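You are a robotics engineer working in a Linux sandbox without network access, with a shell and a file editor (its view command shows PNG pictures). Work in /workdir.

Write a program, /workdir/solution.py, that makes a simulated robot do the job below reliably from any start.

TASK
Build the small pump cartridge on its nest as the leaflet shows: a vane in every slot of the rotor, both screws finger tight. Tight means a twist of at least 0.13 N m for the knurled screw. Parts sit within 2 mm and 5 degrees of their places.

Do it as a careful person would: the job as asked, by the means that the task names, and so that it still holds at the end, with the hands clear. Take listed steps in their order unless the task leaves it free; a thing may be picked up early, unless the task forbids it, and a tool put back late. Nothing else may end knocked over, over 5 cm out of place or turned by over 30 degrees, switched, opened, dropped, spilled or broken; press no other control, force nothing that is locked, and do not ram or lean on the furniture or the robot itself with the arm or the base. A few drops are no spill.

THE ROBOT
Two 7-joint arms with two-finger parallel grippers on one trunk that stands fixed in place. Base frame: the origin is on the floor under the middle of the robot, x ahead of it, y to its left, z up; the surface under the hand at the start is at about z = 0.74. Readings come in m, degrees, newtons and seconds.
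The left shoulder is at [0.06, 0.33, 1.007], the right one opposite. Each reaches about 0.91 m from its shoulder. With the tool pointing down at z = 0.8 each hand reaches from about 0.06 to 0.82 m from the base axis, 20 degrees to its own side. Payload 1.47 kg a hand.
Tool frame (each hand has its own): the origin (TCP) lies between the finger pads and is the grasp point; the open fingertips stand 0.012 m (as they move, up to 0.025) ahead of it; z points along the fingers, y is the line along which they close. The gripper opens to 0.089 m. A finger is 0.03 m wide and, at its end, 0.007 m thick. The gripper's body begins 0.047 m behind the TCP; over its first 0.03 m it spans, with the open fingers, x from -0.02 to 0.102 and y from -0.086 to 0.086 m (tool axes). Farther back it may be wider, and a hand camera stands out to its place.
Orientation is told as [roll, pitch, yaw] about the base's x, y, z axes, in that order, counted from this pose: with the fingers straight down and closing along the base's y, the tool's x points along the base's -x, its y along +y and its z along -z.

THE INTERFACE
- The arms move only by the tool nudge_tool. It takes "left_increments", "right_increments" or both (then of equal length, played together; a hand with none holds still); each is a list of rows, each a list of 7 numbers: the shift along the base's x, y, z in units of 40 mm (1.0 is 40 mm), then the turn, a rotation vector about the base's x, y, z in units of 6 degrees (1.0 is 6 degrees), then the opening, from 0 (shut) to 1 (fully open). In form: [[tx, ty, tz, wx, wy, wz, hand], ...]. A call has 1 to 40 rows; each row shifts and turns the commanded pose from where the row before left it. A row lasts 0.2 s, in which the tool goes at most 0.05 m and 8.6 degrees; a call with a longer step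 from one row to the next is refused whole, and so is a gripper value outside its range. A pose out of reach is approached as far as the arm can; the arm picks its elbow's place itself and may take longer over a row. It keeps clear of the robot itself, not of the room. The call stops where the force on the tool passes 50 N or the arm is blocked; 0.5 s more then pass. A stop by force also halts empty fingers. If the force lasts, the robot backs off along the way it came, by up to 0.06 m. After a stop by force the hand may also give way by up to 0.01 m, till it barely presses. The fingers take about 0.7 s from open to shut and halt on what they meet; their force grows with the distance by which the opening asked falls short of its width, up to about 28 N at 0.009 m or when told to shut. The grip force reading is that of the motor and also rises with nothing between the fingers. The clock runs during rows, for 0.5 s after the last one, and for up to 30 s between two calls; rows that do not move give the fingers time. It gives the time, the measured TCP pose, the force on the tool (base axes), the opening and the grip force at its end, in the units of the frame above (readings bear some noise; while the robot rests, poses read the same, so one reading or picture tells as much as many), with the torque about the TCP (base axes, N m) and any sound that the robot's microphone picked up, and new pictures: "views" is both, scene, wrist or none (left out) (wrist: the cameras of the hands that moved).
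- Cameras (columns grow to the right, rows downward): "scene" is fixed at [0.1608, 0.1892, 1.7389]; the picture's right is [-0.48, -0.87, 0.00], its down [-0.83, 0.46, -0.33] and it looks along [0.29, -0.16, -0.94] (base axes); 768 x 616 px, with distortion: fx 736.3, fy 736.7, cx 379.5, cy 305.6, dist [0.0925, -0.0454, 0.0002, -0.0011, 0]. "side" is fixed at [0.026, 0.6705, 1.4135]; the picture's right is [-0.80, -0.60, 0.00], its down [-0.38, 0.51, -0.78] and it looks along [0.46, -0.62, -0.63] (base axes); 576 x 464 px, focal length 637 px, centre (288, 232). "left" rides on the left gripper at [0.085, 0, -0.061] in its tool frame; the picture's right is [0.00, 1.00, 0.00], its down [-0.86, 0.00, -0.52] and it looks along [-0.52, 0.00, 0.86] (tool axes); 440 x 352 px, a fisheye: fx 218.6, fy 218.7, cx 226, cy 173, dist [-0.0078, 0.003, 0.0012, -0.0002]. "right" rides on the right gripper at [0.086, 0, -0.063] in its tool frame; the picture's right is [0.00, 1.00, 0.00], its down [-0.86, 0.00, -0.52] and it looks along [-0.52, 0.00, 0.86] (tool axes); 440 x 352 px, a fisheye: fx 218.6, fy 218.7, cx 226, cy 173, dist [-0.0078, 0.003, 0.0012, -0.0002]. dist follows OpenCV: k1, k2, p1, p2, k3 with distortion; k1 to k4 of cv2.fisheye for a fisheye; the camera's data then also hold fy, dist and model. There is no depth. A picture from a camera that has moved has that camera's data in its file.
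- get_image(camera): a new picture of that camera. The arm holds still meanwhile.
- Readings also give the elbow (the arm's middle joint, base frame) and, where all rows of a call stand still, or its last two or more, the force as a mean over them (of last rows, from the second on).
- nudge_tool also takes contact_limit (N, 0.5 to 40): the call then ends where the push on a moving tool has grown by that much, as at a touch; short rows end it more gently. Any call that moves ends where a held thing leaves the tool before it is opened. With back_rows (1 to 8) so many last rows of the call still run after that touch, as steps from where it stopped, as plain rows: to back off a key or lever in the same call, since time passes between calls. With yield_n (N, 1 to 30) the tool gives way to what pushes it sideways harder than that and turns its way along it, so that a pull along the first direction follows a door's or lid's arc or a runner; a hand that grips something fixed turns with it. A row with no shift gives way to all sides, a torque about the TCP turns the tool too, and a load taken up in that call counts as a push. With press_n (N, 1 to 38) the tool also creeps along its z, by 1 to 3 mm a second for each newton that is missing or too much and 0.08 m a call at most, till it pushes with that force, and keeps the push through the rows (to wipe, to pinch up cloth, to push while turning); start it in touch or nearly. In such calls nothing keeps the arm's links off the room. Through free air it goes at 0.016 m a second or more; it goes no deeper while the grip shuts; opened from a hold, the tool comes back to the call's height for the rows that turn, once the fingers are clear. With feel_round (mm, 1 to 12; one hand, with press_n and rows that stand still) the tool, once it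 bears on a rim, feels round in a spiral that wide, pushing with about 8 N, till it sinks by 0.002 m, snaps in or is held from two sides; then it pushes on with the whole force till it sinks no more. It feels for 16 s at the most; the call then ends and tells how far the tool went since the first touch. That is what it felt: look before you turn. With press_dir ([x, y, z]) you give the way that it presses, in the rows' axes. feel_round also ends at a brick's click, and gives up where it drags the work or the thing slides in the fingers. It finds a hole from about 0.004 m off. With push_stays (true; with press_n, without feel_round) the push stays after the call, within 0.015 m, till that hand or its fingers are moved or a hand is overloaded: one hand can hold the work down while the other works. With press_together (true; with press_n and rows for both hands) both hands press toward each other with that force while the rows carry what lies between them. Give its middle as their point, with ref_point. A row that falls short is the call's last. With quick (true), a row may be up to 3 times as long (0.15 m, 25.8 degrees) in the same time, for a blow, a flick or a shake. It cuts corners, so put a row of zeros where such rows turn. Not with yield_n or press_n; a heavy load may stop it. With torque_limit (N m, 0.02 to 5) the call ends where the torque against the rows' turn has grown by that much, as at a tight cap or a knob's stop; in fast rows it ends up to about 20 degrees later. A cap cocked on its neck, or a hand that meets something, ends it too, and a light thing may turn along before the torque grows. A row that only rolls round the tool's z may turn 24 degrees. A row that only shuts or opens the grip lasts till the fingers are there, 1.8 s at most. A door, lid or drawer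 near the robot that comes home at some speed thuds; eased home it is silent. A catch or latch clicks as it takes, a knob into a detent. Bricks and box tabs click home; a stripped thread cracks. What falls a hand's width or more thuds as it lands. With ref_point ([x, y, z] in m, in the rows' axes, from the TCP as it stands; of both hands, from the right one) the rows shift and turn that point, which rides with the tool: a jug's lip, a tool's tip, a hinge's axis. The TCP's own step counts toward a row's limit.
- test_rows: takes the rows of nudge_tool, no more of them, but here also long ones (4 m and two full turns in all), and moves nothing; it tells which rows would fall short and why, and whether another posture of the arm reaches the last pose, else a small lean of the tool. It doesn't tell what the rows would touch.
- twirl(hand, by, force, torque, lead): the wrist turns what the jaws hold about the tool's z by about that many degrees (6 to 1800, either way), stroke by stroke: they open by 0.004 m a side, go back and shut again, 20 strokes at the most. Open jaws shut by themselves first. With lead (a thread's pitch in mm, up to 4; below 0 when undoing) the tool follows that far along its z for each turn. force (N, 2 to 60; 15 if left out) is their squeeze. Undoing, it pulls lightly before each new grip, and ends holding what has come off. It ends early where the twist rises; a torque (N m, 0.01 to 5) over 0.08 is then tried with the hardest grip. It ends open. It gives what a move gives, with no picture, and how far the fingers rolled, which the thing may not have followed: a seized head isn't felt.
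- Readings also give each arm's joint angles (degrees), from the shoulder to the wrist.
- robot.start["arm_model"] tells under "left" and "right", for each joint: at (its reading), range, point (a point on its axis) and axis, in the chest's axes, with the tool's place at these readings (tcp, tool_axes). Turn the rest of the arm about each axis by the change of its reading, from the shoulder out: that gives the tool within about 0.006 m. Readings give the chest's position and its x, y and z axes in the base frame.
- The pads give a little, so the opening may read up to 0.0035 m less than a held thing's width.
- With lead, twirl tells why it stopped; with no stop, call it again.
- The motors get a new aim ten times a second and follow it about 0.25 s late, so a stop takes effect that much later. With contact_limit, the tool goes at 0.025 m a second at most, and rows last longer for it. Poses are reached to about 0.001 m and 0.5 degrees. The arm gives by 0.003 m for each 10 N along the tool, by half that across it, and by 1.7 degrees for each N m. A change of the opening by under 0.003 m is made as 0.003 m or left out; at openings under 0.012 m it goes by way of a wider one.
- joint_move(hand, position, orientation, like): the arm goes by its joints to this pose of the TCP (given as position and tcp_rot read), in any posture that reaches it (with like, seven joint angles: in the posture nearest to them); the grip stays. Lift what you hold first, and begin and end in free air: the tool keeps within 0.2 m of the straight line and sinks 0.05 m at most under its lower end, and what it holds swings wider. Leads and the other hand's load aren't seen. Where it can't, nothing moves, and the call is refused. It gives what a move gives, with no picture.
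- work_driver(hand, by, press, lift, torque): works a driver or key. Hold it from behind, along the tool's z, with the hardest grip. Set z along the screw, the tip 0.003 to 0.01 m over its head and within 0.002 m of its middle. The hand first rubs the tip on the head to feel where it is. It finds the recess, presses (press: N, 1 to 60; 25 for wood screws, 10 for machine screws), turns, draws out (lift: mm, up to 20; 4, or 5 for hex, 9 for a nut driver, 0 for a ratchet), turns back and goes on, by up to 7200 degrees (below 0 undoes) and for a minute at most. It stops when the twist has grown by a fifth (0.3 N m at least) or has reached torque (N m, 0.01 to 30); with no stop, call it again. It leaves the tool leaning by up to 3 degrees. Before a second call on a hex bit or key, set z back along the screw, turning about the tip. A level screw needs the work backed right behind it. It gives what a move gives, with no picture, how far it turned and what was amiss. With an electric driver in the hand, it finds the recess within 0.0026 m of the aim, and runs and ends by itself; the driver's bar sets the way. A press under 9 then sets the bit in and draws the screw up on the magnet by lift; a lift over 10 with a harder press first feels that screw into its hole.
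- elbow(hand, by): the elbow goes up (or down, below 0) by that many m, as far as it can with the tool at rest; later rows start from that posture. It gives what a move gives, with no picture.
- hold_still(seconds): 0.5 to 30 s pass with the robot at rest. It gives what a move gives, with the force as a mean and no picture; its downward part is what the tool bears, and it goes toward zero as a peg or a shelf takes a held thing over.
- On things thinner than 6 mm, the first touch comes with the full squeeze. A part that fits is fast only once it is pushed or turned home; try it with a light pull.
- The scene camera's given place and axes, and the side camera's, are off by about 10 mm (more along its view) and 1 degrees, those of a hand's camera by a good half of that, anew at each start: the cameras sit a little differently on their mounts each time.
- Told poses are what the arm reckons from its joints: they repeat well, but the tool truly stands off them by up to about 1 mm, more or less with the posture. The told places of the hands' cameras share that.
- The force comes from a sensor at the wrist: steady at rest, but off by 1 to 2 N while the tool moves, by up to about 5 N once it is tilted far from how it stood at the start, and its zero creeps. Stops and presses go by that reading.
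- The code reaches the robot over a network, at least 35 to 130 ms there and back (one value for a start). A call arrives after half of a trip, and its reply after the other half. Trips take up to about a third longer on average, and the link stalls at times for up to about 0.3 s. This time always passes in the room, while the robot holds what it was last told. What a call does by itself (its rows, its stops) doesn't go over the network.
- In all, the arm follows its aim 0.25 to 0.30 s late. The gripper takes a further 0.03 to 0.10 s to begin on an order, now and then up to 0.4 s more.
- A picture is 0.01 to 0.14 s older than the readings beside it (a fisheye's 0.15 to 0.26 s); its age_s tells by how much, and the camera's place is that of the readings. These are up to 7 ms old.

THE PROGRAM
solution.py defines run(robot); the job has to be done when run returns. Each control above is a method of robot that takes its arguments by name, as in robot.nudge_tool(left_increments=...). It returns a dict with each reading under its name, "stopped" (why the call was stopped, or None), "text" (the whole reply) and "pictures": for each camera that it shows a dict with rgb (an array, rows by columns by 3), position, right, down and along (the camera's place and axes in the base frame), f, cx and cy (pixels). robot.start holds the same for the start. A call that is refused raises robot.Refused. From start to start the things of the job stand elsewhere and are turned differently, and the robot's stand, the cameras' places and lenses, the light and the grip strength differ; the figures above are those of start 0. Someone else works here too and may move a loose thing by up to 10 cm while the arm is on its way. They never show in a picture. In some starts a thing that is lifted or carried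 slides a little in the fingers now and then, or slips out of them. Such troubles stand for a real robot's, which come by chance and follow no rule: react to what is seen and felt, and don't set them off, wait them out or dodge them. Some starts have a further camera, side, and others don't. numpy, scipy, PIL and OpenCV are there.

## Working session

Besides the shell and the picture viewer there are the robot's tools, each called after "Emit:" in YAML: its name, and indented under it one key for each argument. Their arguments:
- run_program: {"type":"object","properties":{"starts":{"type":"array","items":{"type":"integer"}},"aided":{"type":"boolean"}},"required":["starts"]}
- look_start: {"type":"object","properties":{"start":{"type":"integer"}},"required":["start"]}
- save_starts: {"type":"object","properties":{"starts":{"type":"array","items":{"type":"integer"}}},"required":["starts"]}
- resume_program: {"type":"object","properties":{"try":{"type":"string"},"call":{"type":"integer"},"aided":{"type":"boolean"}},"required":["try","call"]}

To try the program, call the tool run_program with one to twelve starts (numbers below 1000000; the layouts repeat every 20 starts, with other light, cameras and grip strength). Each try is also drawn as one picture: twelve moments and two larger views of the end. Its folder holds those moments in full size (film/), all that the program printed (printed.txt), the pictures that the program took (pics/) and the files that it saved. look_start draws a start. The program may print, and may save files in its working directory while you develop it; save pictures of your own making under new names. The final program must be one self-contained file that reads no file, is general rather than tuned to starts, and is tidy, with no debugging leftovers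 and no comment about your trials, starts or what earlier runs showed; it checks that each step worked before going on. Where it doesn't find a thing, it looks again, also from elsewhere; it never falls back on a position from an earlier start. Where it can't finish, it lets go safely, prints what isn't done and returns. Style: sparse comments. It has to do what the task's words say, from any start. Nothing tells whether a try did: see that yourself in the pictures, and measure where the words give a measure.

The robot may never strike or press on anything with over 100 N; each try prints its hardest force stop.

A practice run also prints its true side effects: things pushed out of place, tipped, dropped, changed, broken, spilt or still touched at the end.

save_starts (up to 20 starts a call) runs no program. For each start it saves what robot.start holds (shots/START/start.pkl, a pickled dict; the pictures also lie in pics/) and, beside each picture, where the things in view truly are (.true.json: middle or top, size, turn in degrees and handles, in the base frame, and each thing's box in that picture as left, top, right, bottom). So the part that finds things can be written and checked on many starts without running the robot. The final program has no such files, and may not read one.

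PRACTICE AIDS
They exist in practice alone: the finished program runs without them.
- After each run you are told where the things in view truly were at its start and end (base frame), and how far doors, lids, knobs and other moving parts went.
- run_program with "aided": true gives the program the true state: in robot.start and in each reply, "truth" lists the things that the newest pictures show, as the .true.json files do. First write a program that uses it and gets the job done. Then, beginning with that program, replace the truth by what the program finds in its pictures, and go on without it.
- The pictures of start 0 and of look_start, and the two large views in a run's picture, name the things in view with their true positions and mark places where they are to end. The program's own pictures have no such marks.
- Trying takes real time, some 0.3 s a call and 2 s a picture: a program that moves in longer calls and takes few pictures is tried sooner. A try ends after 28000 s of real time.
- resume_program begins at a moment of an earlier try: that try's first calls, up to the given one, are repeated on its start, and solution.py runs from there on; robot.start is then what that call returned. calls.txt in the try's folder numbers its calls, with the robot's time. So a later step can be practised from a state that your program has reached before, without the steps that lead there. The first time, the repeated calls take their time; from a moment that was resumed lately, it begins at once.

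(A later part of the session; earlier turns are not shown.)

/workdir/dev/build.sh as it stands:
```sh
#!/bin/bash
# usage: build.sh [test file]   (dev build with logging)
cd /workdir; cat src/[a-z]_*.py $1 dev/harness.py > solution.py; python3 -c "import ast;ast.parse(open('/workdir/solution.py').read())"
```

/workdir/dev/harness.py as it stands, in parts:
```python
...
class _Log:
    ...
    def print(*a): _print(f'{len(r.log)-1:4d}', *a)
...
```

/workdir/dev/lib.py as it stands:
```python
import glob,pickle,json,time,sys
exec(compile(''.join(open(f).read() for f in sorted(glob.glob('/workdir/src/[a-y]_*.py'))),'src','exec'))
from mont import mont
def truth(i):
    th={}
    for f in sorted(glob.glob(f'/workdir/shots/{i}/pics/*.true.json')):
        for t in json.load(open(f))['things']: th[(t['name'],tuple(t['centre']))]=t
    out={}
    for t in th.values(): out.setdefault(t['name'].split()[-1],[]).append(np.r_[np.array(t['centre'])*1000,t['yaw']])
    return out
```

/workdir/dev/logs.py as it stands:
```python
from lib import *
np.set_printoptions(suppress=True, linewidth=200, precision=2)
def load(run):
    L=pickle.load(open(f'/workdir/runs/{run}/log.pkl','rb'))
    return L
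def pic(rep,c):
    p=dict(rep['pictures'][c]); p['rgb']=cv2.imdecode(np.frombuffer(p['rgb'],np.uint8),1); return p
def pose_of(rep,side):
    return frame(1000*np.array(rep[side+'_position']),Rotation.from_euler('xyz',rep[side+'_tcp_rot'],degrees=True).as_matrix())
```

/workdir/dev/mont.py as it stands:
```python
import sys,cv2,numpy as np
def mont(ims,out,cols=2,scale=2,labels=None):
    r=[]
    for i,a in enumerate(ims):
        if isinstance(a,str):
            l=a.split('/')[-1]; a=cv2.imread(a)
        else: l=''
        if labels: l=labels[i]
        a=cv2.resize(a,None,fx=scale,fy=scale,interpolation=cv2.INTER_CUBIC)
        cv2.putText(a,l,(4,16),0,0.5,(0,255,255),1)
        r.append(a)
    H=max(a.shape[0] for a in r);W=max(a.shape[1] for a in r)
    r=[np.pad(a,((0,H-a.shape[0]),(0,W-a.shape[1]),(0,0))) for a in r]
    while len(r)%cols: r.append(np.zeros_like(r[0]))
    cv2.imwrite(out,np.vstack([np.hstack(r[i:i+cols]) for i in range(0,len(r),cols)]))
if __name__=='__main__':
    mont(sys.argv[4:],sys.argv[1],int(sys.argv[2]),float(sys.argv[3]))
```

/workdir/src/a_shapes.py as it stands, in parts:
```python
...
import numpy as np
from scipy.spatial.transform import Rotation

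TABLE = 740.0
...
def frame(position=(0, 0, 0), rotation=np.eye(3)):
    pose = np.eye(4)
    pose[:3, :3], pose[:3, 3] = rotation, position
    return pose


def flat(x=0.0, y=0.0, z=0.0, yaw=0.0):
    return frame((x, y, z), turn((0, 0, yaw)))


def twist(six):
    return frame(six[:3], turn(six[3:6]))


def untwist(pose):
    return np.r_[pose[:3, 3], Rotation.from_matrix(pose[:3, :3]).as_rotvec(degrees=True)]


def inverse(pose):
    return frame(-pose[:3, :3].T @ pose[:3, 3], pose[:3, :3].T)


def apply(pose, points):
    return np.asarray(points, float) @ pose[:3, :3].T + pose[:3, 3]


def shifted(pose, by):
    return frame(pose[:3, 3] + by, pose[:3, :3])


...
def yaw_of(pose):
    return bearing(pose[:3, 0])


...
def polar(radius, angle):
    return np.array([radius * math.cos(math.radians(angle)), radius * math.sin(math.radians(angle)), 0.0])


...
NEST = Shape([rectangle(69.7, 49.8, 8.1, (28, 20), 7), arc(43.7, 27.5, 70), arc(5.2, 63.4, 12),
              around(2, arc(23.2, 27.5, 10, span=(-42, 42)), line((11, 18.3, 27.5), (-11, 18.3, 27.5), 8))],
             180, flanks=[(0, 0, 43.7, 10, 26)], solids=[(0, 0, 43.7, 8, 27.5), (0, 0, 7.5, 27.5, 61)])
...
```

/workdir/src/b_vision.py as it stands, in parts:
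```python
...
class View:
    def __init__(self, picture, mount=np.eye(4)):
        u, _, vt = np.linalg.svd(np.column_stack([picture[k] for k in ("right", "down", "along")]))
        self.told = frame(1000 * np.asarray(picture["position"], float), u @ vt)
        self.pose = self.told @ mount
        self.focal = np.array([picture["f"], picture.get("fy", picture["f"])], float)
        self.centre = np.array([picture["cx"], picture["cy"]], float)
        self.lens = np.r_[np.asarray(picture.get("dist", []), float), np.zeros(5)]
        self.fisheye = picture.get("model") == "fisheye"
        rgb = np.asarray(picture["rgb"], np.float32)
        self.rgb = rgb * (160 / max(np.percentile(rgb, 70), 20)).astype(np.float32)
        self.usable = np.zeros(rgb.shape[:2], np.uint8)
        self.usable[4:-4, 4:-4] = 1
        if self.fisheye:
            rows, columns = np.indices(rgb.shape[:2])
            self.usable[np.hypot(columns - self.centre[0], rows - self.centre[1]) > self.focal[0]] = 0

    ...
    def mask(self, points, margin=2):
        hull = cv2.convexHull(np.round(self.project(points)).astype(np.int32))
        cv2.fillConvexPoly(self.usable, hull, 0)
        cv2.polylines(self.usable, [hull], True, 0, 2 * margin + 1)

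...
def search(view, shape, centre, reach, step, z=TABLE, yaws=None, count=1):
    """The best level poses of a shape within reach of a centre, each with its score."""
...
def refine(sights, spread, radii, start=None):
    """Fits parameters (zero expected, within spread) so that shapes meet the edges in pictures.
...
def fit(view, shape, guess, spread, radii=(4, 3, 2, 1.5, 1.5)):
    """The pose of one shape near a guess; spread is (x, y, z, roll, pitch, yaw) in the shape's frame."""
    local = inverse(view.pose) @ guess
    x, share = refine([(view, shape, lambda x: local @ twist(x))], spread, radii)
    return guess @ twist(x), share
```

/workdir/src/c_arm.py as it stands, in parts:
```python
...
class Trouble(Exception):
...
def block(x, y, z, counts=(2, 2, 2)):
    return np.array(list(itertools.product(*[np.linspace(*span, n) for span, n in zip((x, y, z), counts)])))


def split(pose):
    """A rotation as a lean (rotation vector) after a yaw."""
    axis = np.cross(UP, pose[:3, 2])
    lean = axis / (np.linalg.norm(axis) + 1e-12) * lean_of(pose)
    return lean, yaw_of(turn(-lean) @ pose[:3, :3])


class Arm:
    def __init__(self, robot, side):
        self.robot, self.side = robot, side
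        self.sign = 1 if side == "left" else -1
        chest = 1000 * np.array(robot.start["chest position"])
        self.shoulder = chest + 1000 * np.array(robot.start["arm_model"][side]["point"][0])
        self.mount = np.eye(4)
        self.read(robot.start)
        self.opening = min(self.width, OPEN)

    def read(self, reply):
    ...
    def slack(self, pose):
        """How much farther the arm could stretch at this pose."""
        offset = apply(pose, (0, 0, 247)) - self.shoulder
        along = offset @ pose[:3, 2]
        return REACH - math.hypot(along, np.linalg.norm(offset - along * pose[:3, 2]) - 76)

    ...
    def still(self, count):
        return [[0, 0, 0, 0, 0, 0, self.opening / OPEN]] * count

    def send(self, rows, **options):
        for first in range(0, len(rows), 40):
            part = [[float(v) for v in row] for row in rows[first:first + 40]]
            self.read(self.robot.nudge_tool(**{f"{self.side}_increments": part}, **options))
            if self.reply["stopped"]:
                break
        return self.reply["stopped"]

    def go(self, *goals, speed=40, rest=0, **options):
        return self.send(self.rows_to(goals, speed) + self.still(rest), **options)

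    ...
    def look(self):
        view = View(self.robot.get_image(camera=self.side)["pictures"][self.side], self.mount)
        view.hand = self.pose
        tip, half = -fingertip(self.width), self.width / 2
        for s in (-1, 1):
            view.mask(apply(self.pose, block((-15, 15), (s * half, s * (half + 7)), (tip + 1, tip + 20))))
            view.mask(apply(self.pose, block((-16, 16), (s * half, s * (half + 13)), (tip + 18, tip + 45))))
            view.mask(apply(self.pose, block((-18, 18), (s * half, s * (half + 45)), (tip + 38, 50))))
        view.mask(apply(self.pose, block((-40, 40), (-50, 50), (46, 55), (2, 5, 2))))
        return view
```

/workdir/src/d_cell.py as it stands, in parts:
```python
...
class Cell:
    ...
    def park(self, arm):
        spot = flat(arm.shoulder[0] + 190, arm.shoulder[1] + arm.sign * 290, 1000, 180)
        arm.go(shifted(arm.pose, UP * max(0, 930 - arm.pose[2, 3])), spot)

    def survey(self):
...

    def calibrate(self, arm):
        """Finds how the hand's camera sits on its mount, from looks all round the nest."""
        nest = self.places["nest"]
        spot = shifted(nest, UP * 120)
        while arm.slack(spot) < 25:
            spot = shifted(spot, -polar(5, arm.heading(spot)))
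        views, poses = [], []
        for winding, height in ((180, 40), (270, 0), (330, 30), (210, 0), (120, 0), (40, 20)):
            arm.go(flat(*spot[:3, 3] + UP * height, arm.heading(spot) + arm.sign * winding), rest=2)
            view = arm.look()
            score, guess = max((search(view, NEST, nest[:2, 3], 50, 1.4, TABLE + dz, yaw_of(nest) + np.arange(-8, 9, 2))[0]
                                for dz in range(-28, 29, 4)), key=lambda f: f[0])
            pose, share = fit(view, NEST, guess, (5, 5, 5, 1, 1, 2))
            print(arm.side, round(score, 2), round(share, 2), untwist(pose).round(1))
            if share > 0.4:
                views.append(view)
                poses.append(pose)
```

```bash
cd /workdir; cat > dev/t3.py <<'E'
from logs import *
L=load('004_start0')
for i in list(range(14,23))+list(range(39,47)):
    n,kw,r=L[i]
    if n=='nudge_tool':
        s='left' if 'left_increments' in kw else 'right'; o='right' if s=='left' else 'left'
        print(i,np.array(kw[s+'_increments'])[:,:3].sum(0)*40, np.array(r[s+'_position'])*1000, r[s+'_joint angles'], np.array(r[o+'_position'])*1000, r['chest position'])
E
cd dev; python3 t3.py
```

```text
14 [-0.2  0.1 19.6] [495.   43.2 880.1] [-17.8, 25.9, 57.0, 111.7, -25.8, 56.4, -122.0] [ 250.2 -620.  1000.9] [-0.0001, 0.0, 1.0071]
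16 [3. 0. 0.] [498.5  42.6 880.1] [-17.3, 26.4, 56.5, 110.8, -26.2, 56.8, -121.9] [ 250.2 -620.  1000.9] [-0.0001, 0.0, 1.0071]
17 [0.  0.5 0. ] [498.4  42.6 880.1] [-17.3, 26.4, 56.5, 110.9, -26.2, 56.8, -121.9] [ 250.2 -620.  1000.9] [-0.0001, 0.0, 1.0071]
18 [-0.3  0.   0. ] [497.3  43.  880. ] [-17.5, 26.2, 56.7, 111.1, -26.0, 56.6, -121.9] [ 250.2 -620.  1000.9] [-0.0001, 0.0, 1.0071]
19 [  0.   0. -10.] [497.4  43.1 870.4] [-16.9, 27.1, 55.8, 111.6, -27.0, 55.5, -121.3] [ 250.2 -620.  1000.9] [-0.0001, 0.0, 1.0071]
20 [-30.  20.   0.] [467.8  63.6 870.5] [-24.2, 19.9, 60.7, 120.5, -22.1, 51.6, -124.1] [ 250.2 -620.2 1000.9] [-0.0001, 0.0, 1.0071]
21 [0.2 0.2 0.2] [467.9  63.5 870.5] [-24.2, 20.0, 60.7, 120.5, -22.1, 51.6, -124.1] [ 250.2 -620.2 1000.8] [-0.0001, 0.0, 1.0071]
22 [-33.9  75.3 -60.5] [433.8 138.5 810.3] [-35.1, 13.4, 61.5, 138.1, -19.6, 37.1, -105.5] [ 250.2 -620.2 1000.8] [-0.0001, 0.0, 1.0071]
39 [-0.4 -1.1 19.5] [494.8  42.8 880.3] [23.2, 25.7, 20.5, 99.1, -10.5, 57.0, -133.1] [250.1 619.6 999.4] [-0.0001, 0.0, 1.0071]
41 [3. 0. 0.] [498.1  42.1 880.3] [23.0, 26.1, 20.4, 98.5, -10.6, 57.2, -133.4] [250.  619.6 999.4] [-0.0001, 0.0, 1.0071]
42 [0.  0.5 0. ] [498.6  43.  880.3] [23.1, 26.3, 20.4, 98.3, -10.7, 57.3, -133.3] [250.  619.6 999.3] [-0.0001, 0.0, 1.0071]
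43 [-0.3  0.   0. ] [497.7  43.4 880.3] [23.2, 26.2, 20.4, 98.4, -10.7, 57.3, -133.2] [250.  619.6 999.4] [-0.0001, 0.0, 1.0071]
44 [  0.   0. -10.] [497.9  43.4 870. ] [23.2, 27.0, 20.2, 99.0, -11.0, 55.9, -133.0] [250.1 619.6 999.3] [-0.0001, 0.0, 1.0071]
45 [-30.  20.   0.] [467.3  63.3 869.9] [25.4, 25.4, 21.4, 101.6, -11.2, 55.1, -129.3] [249.9 619.6 999.4] [-0.0001, 0.0, 1.0071]
46 [0.2 0.2 0.2] [467.8  63.4 869.9] [25.4, 25.5, 21.4, 101.5, -11.2, 55.1, -129.3] [250.1 619.5 999.4] [-0.0001, 0.0, 1.0071]
```

```bash
cd /workdir; python3 dev/mont.py v/a.png 4 0.62 $(for i in 0 1 2 3 4 5 6 7 8 9 10 11 12 13 14 15 16 17 18 19; do ls shots/$i/pics/*scene.png; done); python3 - <<'E'
import sys; sys.path.insert(0,'dev')
from logs import *
for i in range(20):
    t=truth(i); print(i,{k:(v[0].round().astype(int).tolist() if len(v)==1 else np.mean(v,0).round().astype(int).tolist()) for k,v in t.items()})
L=load('004_start15')
for i,(n,kw,r) in enumerate(L):
    for t in (r.get('truth') or []):
        if 'ring' in t['name']: print(i,t['centre'],end='; ')
E
```

```text
0 {'plate': [439, 147, 750, -46], 'ring': [578, 389, 752, 142], 'rotor': [582, -60, 752, 71], 'vane': [398, -94, 757, -28], 'cover': [587, 235, 753, -130], 'dowel': [536, -166, 771, -76]}
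1 {'plate': [603, -2, 750, 171], 'ring': [373, -66, 752, -1], 'rotor': [563, 124, 752, -102], 'vane': [396, -225, 757, -13], 'cover': [458, 204, 753, 93], 'dowel': [592, -122, 771, -115]}
2 {'plate': [694, 96, 750, -153], 'ring': [484, 252, 752, 72], 'rotor': [508, 69, 752, 98], 'vane': [488, -113, 757, -15], 'cover': [625, 360, 753, 166], 'dowel': [612, -85, 771, -88]}
3 {'plate': [453, 114, 750, -148], 'ring': [672, 435, 752, -93], 'rotor': [670, -104, 752, 150], 'vane': [423, -99, 757, 11], 'cover': [645, 153, 753, 31], 'dowel': [548, -116, 771, -79]}
4 {'plate': [676, 410, 750, -60], 'ring': [535, 366, 752, 56], 'rotor': [501, 93, 752, 118], 'vane': [563, -178, 757, -27], 'cover': [523, 200, 753, -85], 'dowel': [706, -18, 771, -103]}
5 {'plate': [587, 167, 750, -97], 'ring': [516, 385, 752, -107], 'rotor': [759, 97, 752, 96], 'vane': [559, -109, 757, -18], 'cover': [688, 323, 753, -50], 'dowel': [692, -75, 771, -62]}
6 {'plate': [632, 242, 750, -45], 'ring': [596, 382, 752, 95], 'rotor': [486, 162, 752, -64], 'vane': [455, -142, 757, 1], 'cover': [643, 43, 753, -135], 'dowel': [656, -148, 771, -75]}
7 {'plate': [604, 100, 750, -120], 'ring': [445, 275, 752, -139], 'rotor': [407, -61, 752, 58], 'vane': [448, -222, 757, -15], 'cover': [602, 350, 753, -61], 'dowel': [570, -226, 771, -100]}
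8 {'plate': [552, 72, 750, -97], 'ring': [518, 368, 752, 151], 'rotor': [586, 178, 752, -12], 'vane': [522, -131, 757, -3], 'cover': [681, 404, 753, 132], 'dowel': [670, -160, 771, -61]}
9 {'plate': [395, 63, 750, 179], 'ring': [487, 429, 752, -41], 'rotor': [477, 161, 752, -159], 'vane': [397, -191, 757, 9], 'cover': [562, 274, 753, -105], 'dowel': [515, -87, 771, -71]}
10 {'plate': [484, 199, 750, -40], 'ring': [618, 227, 752, 158], 'rotor': [520, 29, 752, 64], 'vane': [554, -163, 757, 8], 'cover': [667, 398, 753, 82], 'dowel': [658, -50, 771, -61]}
11 {'plate': [434, -22, 750, -144], 'ring': [511, 348, 752, -6], 'rotor': [679, 255, 752, 133], 'vane': [508, -228, 757, 5], 'cover': [432, 180, 753, 173], 'dowel': [608, -129, 771, -87]}
12 {'plate': [390, 141, 750, -109], 'ring': [421, 378, 752, -28], 'rotor': [546, 39, 752, 130], 'vane': [372, -224, 757, 26], 'cover': [555, 302, 753, -52], 'dowel': [516, -168, 771, -87]}
13 {'plate': [445, 118, 750, 126], 'ring': [416, 269, 752, -20], 'rotor': [584, 50, 752, -26], 'vane': [430, -151, 757, 17], 'cover': [566, 313, 753, 79], 'dowel': [554, -174, 771, -68]}
14 {'plate': [729, -9, 750, -14], 'ring': [653, 215, 752, -75], 'rotor': [537, -64, 752, 9], 'vane': [546, -296, 757, 12], 'cover': [608, 91, 753, -55], 'dowel': [724, -200, 771, -120]}
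15 {'plate': [501, 145, 750, 93], 'ring': [726, 446, 752, -166], 'rotor': [623, 267, 752, -54], 'vane': [548, -40, 757, -7], 'cover': [739, 205, 753, -61], 'dowel': [744, -52, 771, -124]}
16 {'plate': [436, 164, 750, 51], 'ring': [450, 49, 752, 2], 'rotor': [424, 274, 752, -84], 'vane': [500, -124, 757, -4], 'cover': [587, 246, 753, -90], 'dowel': [656, -124, 771, -82]}
17 {'plate': [592, 197, 750, -92], 'ring': [431, 191, 752, -119], 'rotor': [656, 68, 752, 57], 'vane': [467, -113, 757, -12], 'cover': [554, 380, 753, 161], 'dowel': [589, -110, 771, -101]}
18 {'plate': [433, -31, 750, 14], 'ring': [657, 296, 752, -53], 'rotor': [648, 135, 752, -57], 'vane': [440, -230, 757, -9], 'cover': [512, 116, 753, 85], 'dowel': [650, -46, 771, -80]}
19 {'plate': [360, 62, 750, 85], 'ring': [381, 211, 752, 34], 'rotor': [553, 187, 752, 29], 'vane': [473, -179, 757, 0], 'cover': [584, 304, 753, -94], 'dowel': [589, -18, 771, -108]}
0 [0.726, 0.446, 0.752]; 1 [0.726, 0.446, 0.752]; 2 [0.726, 0.446, 0.752]; 3 [0.726, 0.446, 0.752]; 4 [0.726, 0.446, 0.752]; 5 [0.726, 0.446, 0.752]; 6 [0.726, 0.446, 0.752]; 7 [0.726, 0.446, 0.752]; 8 [0.726, 0.446, 0.752]; 9 [0.726, 0.446, 0.752]; 10 [0.726, 0.446, 0.752]; 11 [0.726, 0.446, 0.752]; 12 [0.726, 0.446, 0.752]; 13 [0.726, 0.446, 0.752]; 14 [0.726, 0.446, 0.752]; 15 [0.726, 0.446, 0.752]; 16 [0.726, 0.446, 0.752]; 17 [0.726, 0.446, 0.752]; 18 [0.726, 0.446, 0.752]; 19 [0.726, 0.446, 0.752]; 20 [0.726, 0.446, 0.752]; 21 [0.726, 0.446, 0.752]; 22 [0.726, 0.446, 0.752]; 23 [0.726, 0.446, 0.752]; 24 [0.68, 0.503, 0.752]; 25 [0.68, 0.503, 0.752]; 26 [0.68, 0.503, 0.752]; 27 [0.68, 0.503, 0.752]; 28 [0.68, 0.503, 0.752]; 29 [0.68, 0.503, 0.752]; 30 [0.68, 0.503, 0.752]; 31 [0.68, 0.503, 0.752]; 32 [0.68, 0.503, 0.752]; 33 [0.68, 0.503, 0.752]; 34 [0.68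, 0.503, 0.752]; 35 [0.68, 0.503, 0.752]; 36 [0.68, 0.503, 0.752]; 37 [0.68, 0.503, 0.752]; 38 [0.68, 0.503, 0.752]; 39 [0.68, 0.503, 0.752]; 40 [0.68, 0.503, 0.752]; 41 [0.68, 0.503, 0.752]; 42 [0.68, 0.503, 0.752]; 43 [0.68, 0.503, 0.752]; 44 [0.68, 0.503, 0.752]; 45 [0.68, 0.503, 0.752]; 46 [0.68, 0.503, 0.752]; 47 [0.68, 0.503, 0.752]; 48 [0.68, 0.503, 0.752]; 49 [0.68, 0.503, 0.752]; 50 [0.68, 0.503, 0.752]; 51 [0.68, 0.503, 0.752]; 52 [0.68, 0.503, 0.752]; 53 [0.68, 0.503, 0.752]; 
```

View /workdir/v/a.png

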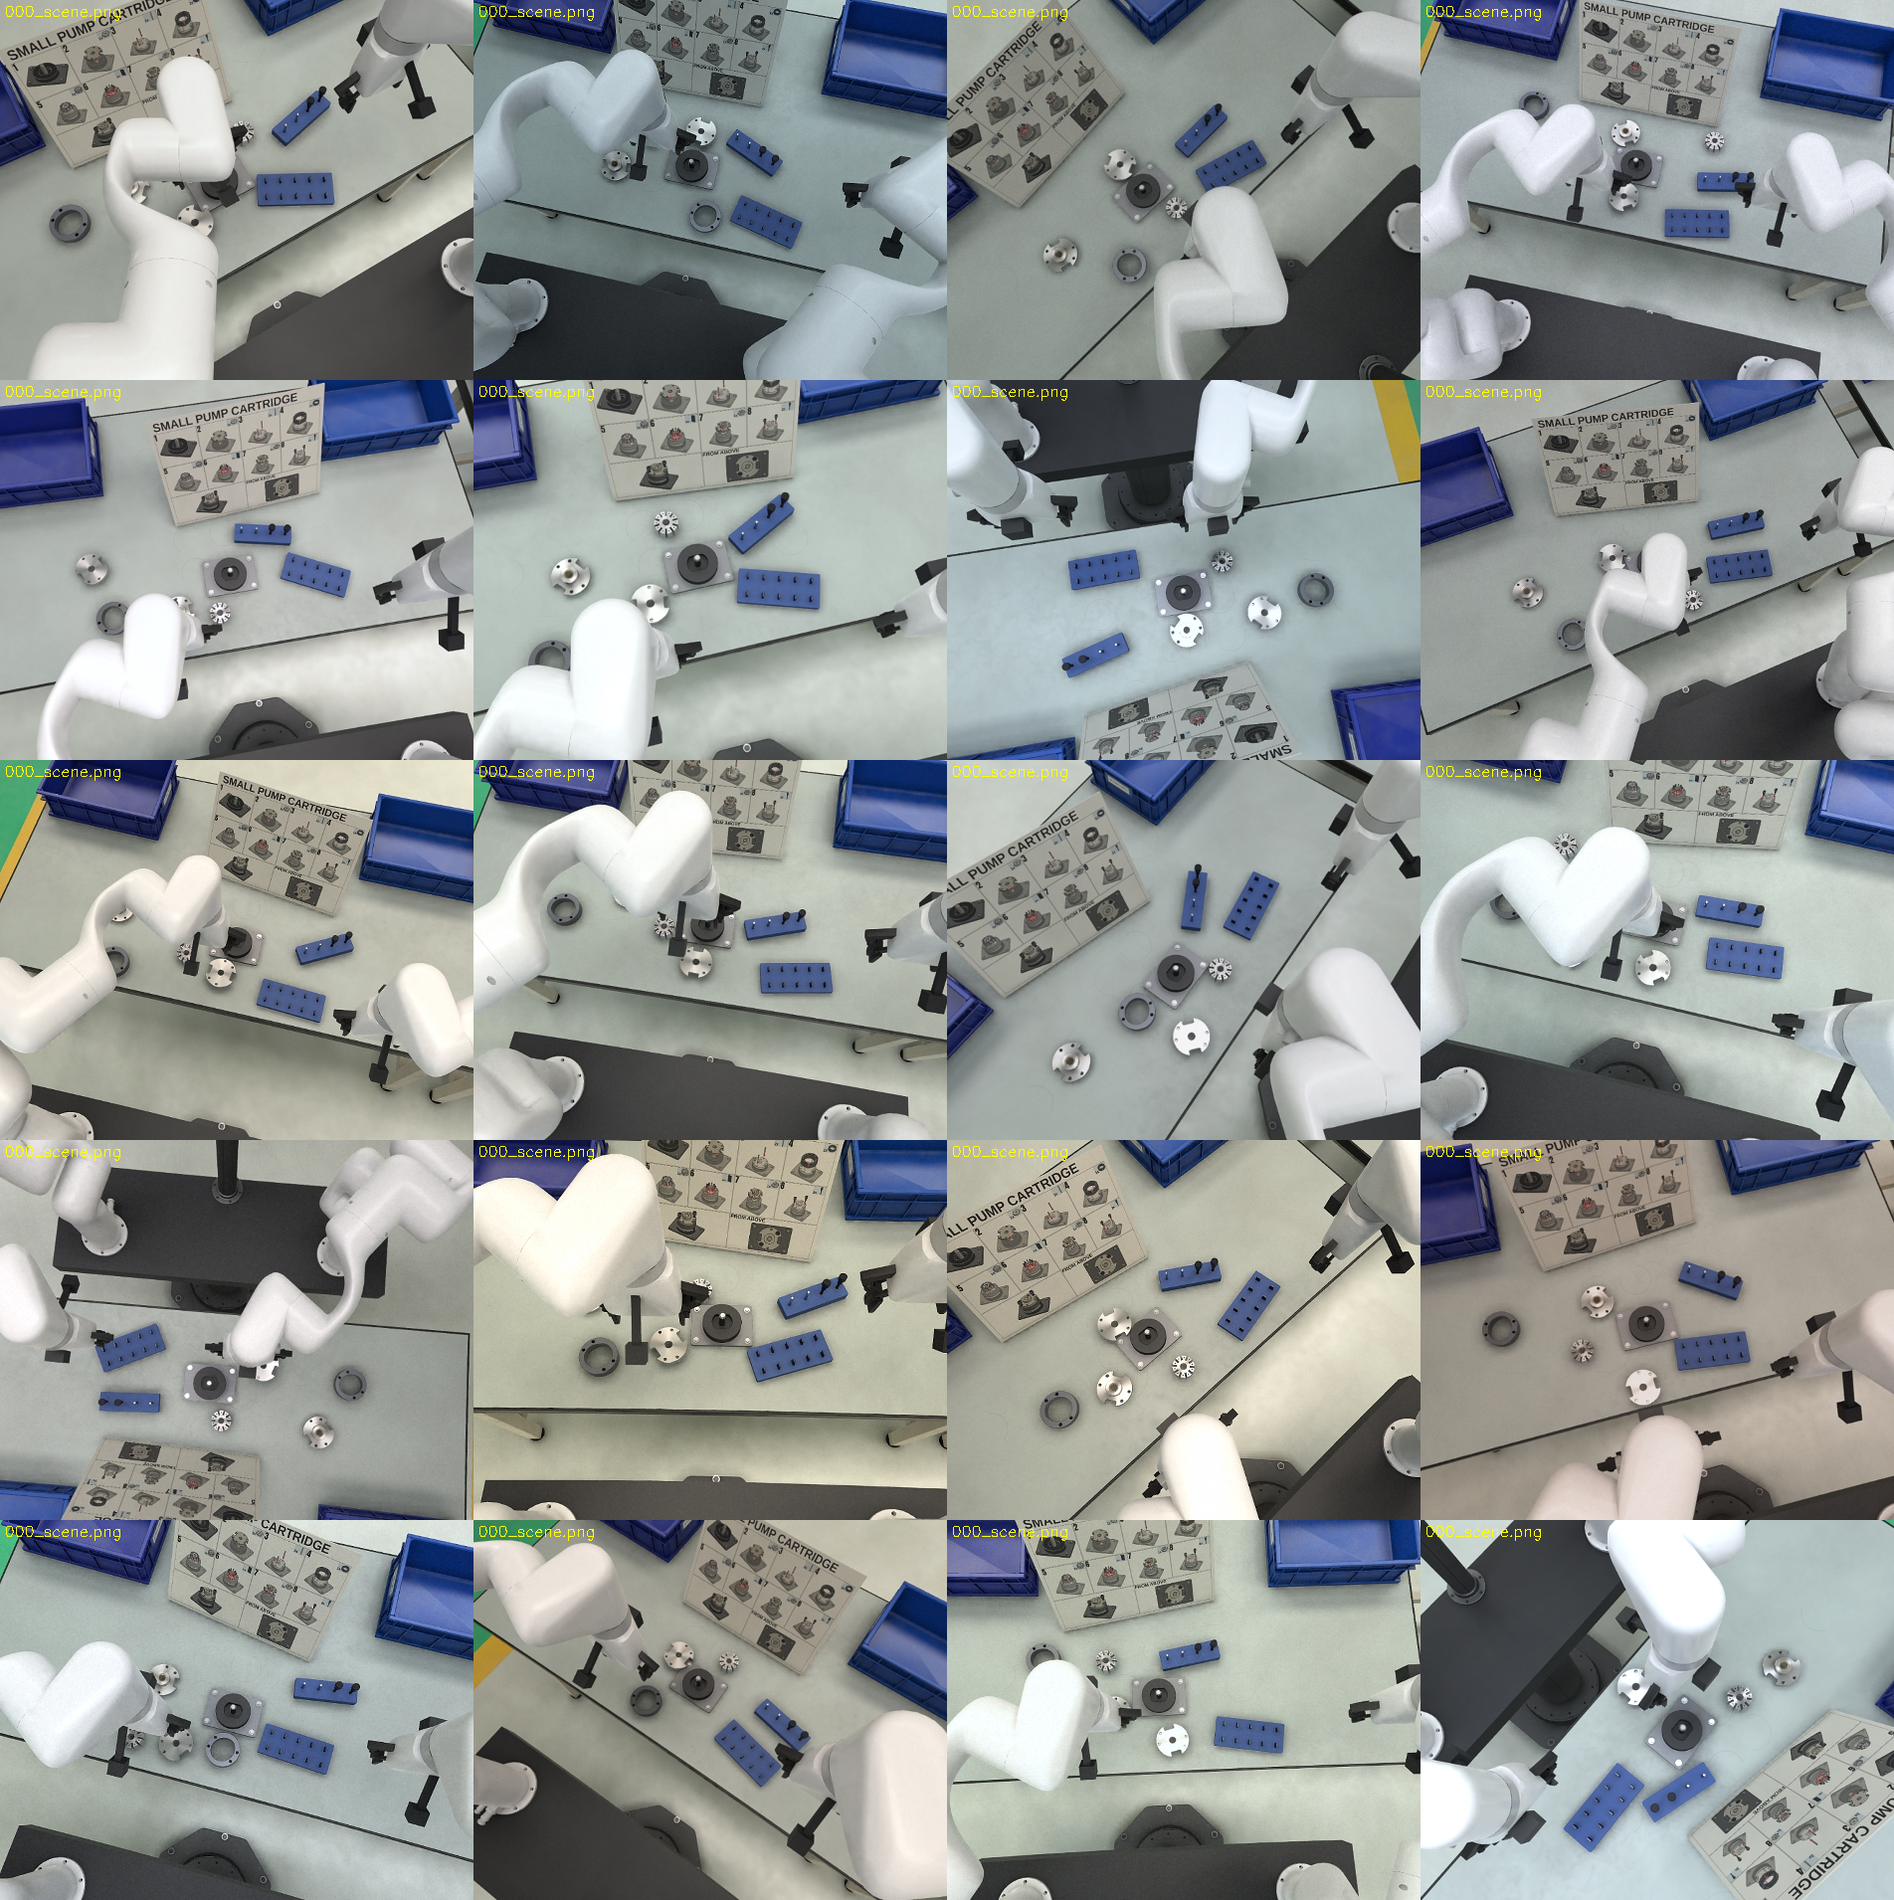

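```bash
cd /workdir; cat > dev/t4.py <<'E'
from logs import *
from scipy.optimize import least_squares
NOM=frame((-85.5,0,62.5),np.array([[0,1,0],[.857,0,.515],[.515,0,-.857]]).T)
for run in ['004_start0','004_start7','004_start14','004_start15']:
  L=load(run)
  for side in ('left','right'):
    last=L[0][2]; V=[]
    for i,(n,kw,r) in enumerate(L):
        if 'left_position' in r: last=r
        if side in r['pictures'] and i>0:
            v=View(pic(r,side)); v.hand=pose_of(last,side); v.truth=r['truth']; V.append(v)
            tip,half=-12,44.4
            for s in (-1, 1):
                v.mask(apply(v.hand, block((-15, 15), (s * half, s * (half + 7)), (tip + 1, tip + 20))))
                v.mask(apply(v.hand, block((-16, 16), (s * half, s * (half + 13)), (tip + 18, tip + 45))))
    C=V[:6]; n0=[l for l in open(f'/workdir/runs/{run}/printed.txt')]
    P=[np.array([float(t) for t in l.split('[')[1].split(']')[0].split()]) for l in n0 if l.split()[1:2]==[side]]
    P=[twist(p) for p in P]
    local=[inverse(v.told)@p for v,p in zip(C,P)]
    for mode in ('cam','tcp','avg'):
        rel=np.mean([untwist(inverse(NOM)@inverse(v.hand)@v.told) for v in C],0)
        off=np.mean([v.told[:3,3]-(v.hand@NOM@twist(rel))[:3,3] for v in C],0)
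        def base(v):
            a=v.told; b=v.hand@NOM@twist(rel)
            if mode=='cam': return a
            if mode=='tcp': return b
            return b@twist(untwist(inverse(b)@shifted(a,-off))/2)
        B=[base(v) for v in C]
        N0=flat(*np.mean([p[:2,3] for p in P],0),TABLE,yaw_of(P[0]))
        def nest(x): return N0@flat(x[6],x[7],0,x[8])
        x0=least_squares(lambda x:np.concatenate([untwist(inverse(nest(x))@b@twist(x[:6])@l) for b,l in zip(B,local)]+[x[:6]*0.02]),np.zeros(9)).x
        sights=[(v,NEST,lambda x,k=k,b=b: inverse(b@twist(x[:6])@twist(x[9+6*k:15+6*k]))@nest(x)) for k,(v,b) in enumerate(zip(C,B))]
        x,sh=refine(sights,[30]*3+[3]*3+[30,30,10]+([.15]*3+[.04]*3)*6,(3,2,1.5,1.5),np.r_[x0,np.zeros(36)])
        w=x[9:].reshape(6,6)
        print(run,side,mode,x[:6],untwist(nest(x))[[0,1,5]],round(sh,2),w.std(0))
E
cd dev; time python3 t4.py
```

```text
004_start0 left cam [  0.48   2.49 -16.38  -0.64  -0.34   0.16] [500.76  51.44  89.12] 0.84 [0.04 0.05 0.02 0.01 0.01 0.  ]
004_start0 left tcp [  0.63   2.51 -16.38  -0.67  -0.35   0.19] [499.84  50.52  89.04] 0.84 [0.03 0.04 0.01 0.01 0.01 0.  ]
004_start0 left avg [  0.62   2.49 -16.38  -0.66  -0.37   0.21] [499.87  50.64  89.06] 0.84 [0.03 0.04 0.01 0.01 0.01 0.  ]
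004_start0 right cam [ 6.78 -0.89 -3.2  -0.54  0.18 -0.44] [499.87  50.53  90.93] 0.85 [0.04 0.01 0.03 0.   0.01 0.  ]
004_start0 right tcp [ 7.87 -0.88 -3.13 -0.57 -0.19  0.28] [499.86  49.89  90.11] 0.85 [0.05 0.03 0.02 0.01 0.01 0.  ]
004_start0 right avg [ 7.39 -0.89 -3.17 -0.56 -0.03 -0.05] [499.8   50.04  90.48] 0.85 [0.03 0.02 0.03 0.   0.01 0.  ]
004_start7 left cam [ 3.89  2.97 -6.47  0.32 -0.39 -0.21] [548.72   0.59  89.86] 0.84 [0.06 0.04 0.02 0.01 0.01 0.  ]
004_start7 left tcp [ 4.35  2.6  -6.56  0.26 -0.51 -0.03] [550.05  -0.03  89.64] 0.84 [0.04 0.05 0.02 0.01 0.01 0.  ]
004_start7 left avg [ 4.13  2.79 -6.53  0.29 -0.45 -0.12] [549.94   0.01  89.74] 0.84 [0.04 0.04 0.02 0.01 0.01 0.  ]
004_start7 right cam [-0.62 -1.41 -7.66 -0.11 -0.03 -0.12] [549.7   -0.13  90.66] 0.86 [0.04 0.04 0.02 0.01 0.01 0.  ]
004_start7 right tcp [-0.7  -1.41 -7.66 -0.1  -0.02 -0.03] [550.17  -0.16  90.54] 0.85 [0.03 0.04 0.02 0.01 0.01 0.  ]
004_start7 right avg [-0.71 -1.39 -7.63 -0.1  -0.01 -0.09] [550.08  -0.13  90.61] 0.85 [0.03 0.03 0.02 0.01 0.01 0.  ]
004_start14 left cam [-0.1   2.8  -8.59 -0.88 -0.52  0.41] [650.11 -49.16  90.05] 0.82 [0.03 0.03 0.02 0.01 0.01 0.  ]
004_start14 left tcp [-0.35  2.76 -8.63 -0.89 -0.38  0.19] [650.4  -50.22  90.35] 0.83 [0.02 0.04 0.02 0.01 0.01 0.  ]
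004_start14 left avg [-0.29  2.76 -8.63 -0.89 -0.43  0.26] [650.44 -50.19  90.25] 0.83 [0.02 0.03 0.02 0.01 0.   0.  ]
004_start14 right cam [ 0.86 -5.41  1.75 -0.48 -0.21 -0.37] [650.13 -50.51  90.1 ] 0.84 [0.02 0.02 0.03 0.01 0.01 0.  ]
004_start14 right tcp [ 0.93 -5.34  1.76 -0.45 -0.22 -0.3 ] [650.29 -50.82  90.02] 0.85 [0.04 0.03 0.03 0.01 0.01 0.  ]
004_start14 right avg [ 0.93 -5.34  1.76 -0.45 -0.23 -0.32] [650.34 -50.79  90.04] 0.85 [0.03 0.02 0.03 0.01 0.01 0.  ]
004_start15 left cam [ 0.98  0.24  3.23 -0.14  0.21 -0.55] [650.56  99.41  90.94] 0.87 [0.07 0.04 0.03 0.01 0.02 0.  ]
004_start15 left tcp [ 1.46  0.36  3.08 -0.11 -0.01 -0.29] [649.88 100.49  90.63] 0.86 [0.04 0.04 0.03 0.01 0.01 0.  ]
004_start15 left avg [ 1.18  0.33  3.16 -0.12  0.11 -0.43] [649.93 100.46  90.78] 0.86 [0.05 0.04 0.03 0.01 0.01 0.  ]
004_start15 right cam [-8.9   4.68  0.01 -0.37  0.66 -0.6 ] [650.11 100.02  90.7 ] 0.86 [0.04 0.07 0.03 0.02 0.01 0.  ]
004_start15 right tcp [-9.49  4.75  0.24 -0.39  0.83 -0.79] [649.48 100.24  90.9 ] 0.86 [0.04 0.03 0.04 0.01 0.01 0.  ]
004_start15 right avg [-9.03  4.76  0.13 -0.37  0.69 -0.62] [649.65 100.16  90.72] 0.85 [0.03 0.04 0.03 0.01 0.01 0.  ]
real	0m4.067s
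user	0m7.491s
sys	0m0.144s
```

```bash
cd /workdir; python3 - <<'E'
import re
p='src/b_vision.py'; s=open(p).read()
s=s.replace('''    def __init__(self, picture, mount=np.eye(4)):
        u, _, vt = np.linalg.svd(np.column_stack([picture[k] for k in ("right", "down", "along")]))
        self.told = frame(1000 * np.asarray(picture["position"], float), u @ vt)
        self.pose = self.told @ mount
''','''    def __init__(self, picture, pose=None):
        u, _, vt = np.linalg.svd(np.column_stack([picture[k] for k in ("right", "down", "along")]))
        self.told = frame(1000 * np.asarray(picture["position"], float), u @ vt)
        self.pose = self.told if pose is None else pose
''')
open(p,'w').write(s)
p='src/c_arm.py'; s=open(p).read()
s=s.replace('''        self.mount = np.eye(4)
        self.read(robot.start)
''','''        self.read(robot.start)
        self.mount = inverse(self.pose) @ View(robot.start["pictures"][side]).told
''').replace('["pictures"][self.side], self.mount)','["pictures"][self.side], self.pose @ self.mount)')
open(p,'w').write(s)
p='src/d_cell.py'; s=open(p).read()
s=s[:s.index('    def calibrate')]+'''    def calibrate(self, arm):
        """Finds how the hand's camera sits on its mount, from looks all round the nest."""
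        nest = self.places["nest"]
        views, seen = [], []
        for winding, height, back, aside in ((180, 160, 30, 0), (270, 120, 0, 50), (330, 140, 0, -40), (225, 110, 0, -50),
                                             (130, 110, 10, 50), (80, 120, 60, 0), (35, 130, 0, 0)):
            heading = arm.heading(nest)
            spot = flat(*nest[:2, 3], TABLE + height, heading) @ flat(-back, aside)
            while arm.slack(spot) < 25:
                spot = shifted(spot, -polar(5, heading))
            arm.go(flat(*spot[:3, 3], arm.heading(spot) + arm.sign * winding), rest=2)
            view = arm.look()
            _, guess = max((search(view, NEST, nest[:2, 3], 50, 1.4, TABLE + dz, yaw_of(nest) + np.arange(-8, 9, 2))[0]
                            for dz in range(-28, 29, 4)), key=lambda f: f[0])
            pose, share = fit(view, NEST, guess, (5, 5, 5, 1, 1, 2))
            print(arm.side, round(share, 2), untwist(pose).round(1))
            if share > 0.45:
                views.append(view)
                seen.append(pose)
        if len(views) < 4:
            raise Trouble(f"the {arm.side} camera does not find the nest")
        nest = flat(*np.mean([pose[:2, 3] for pose in seen], 0), TABLE, yaw_of(seen[0]))

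        def locate(x, k):
            wobble = twist(x[9 + 6 * k:15 + 6 * k]) if len(x) > 9 else np.eye(4)
            return inverse(views[k].hand @ wobble @ arm.mount @ twist(x[:6])) @ nest @ flat(x[6], x[7], 0, x[8])

        def misfit(x):
            return np.concatenate([0.02 * x[:6]] + [untwist(inverse(locate(x, k)) @ inverse(view.pose) @ pose)
                                                    for k, (view, pose) in enumerate(zip(views, seen))])

        start = np.r_[least_squares(misfit, np.zeros(9), loss="soft_l1").x, np.zeros(6 * len(views))]
        x, share = refine([(view, NEST, lambda x, k=k: locate(x, k)) for k, view in enumerate(views)],
                          [30] * 3 + [3] * 3 + [30, 30, 10] + ([0.5] * 3 + [0.12] * 3) * len(views), (3, 2, 1.5, 1.5), start)
        arm.mount = arm.mount @ twist(x[:6])
        arm.nest = self.places["nest"] = nest @ flat(x[6], x[7], 0, x[8])
        print("mount", x[:6], "nest", untwist(arm.nest)[[0, 1, 5]], round(share, 2), x[9:].reshape(-1, 6).std(0))
'''
open(p,'w').write(s)
p='src/a_shapes.py'; s=open(p).read()
s=s.replace('from scipy.spatial','from scipy.optimize import least_squares\nfrom scipy.spatial')
open(p,'w').write(s)
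E
cat > dev/x2.py <<'E'

def run(robot):
    c = Cell(robot)
    for a in c.arms: c.park(a)
    c.survey()
    a = c.arms[1]
    c.calibrate(a)
    a.go(flat(*a.nest[:2, 3], TABLE + 110, a.heading(a.nest) - 90), rest=2)
    p0 = a.pose[:3, 3].copy(); cmd = np.zeros(3)
    def report(tag):
        v = a.look(); p, sh = fit(v, NEST, a.nest, (2, 2, 2, .01, .01, 1))
        print(tag, 'cmd', cmd, 'told', a.pose[:3, 3] - p0, 'seen', a.pose[:3, 3] - p0 - (p[:3, 3] - a.nest[:3, 3]), 'cam', v.told[:3, 3] - v.pose[:3, 3])
    report('start')
    for d in [(0,0,0), (.5,0,0), (.5,0,0), (.5,0,0), (.5,0,0), (-.5,0,0), (-.5,0,0), (-.5,0,0), (-.5,0,0), (0,.3,0), (0,.3,0), (0,.3,0), (0,.3,0), (0,-.3,0), (0,-.3,0), (0,-.3,0), (0,-.3,0),
              (0,0,-10), (0,0,-10), (0,0,20), (5,0,0), (-5,0,0), (0,5,0), (0,-5,0), (0,0,-15), (0,0,15)]:
        cmd += d
        a.send([[*np.array(d) / 40, 0, 0, 0, 1]] + a.still(1))
        report('row')
    a.read(robot.hold_still(seconds=3)); report('hold')
    for d in [(0,0,-20), (0,0,20), (.5,0,0), (0,0,-20), (0,0,20)]:
        cmd += d
        a.send([[*np.array(d) / 160, 0, 0, 0, 1]] * 4, contact_limit=4)
        report('slow')
E
dev/build.sh dev/x2.py
```

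```text
(no output)
```

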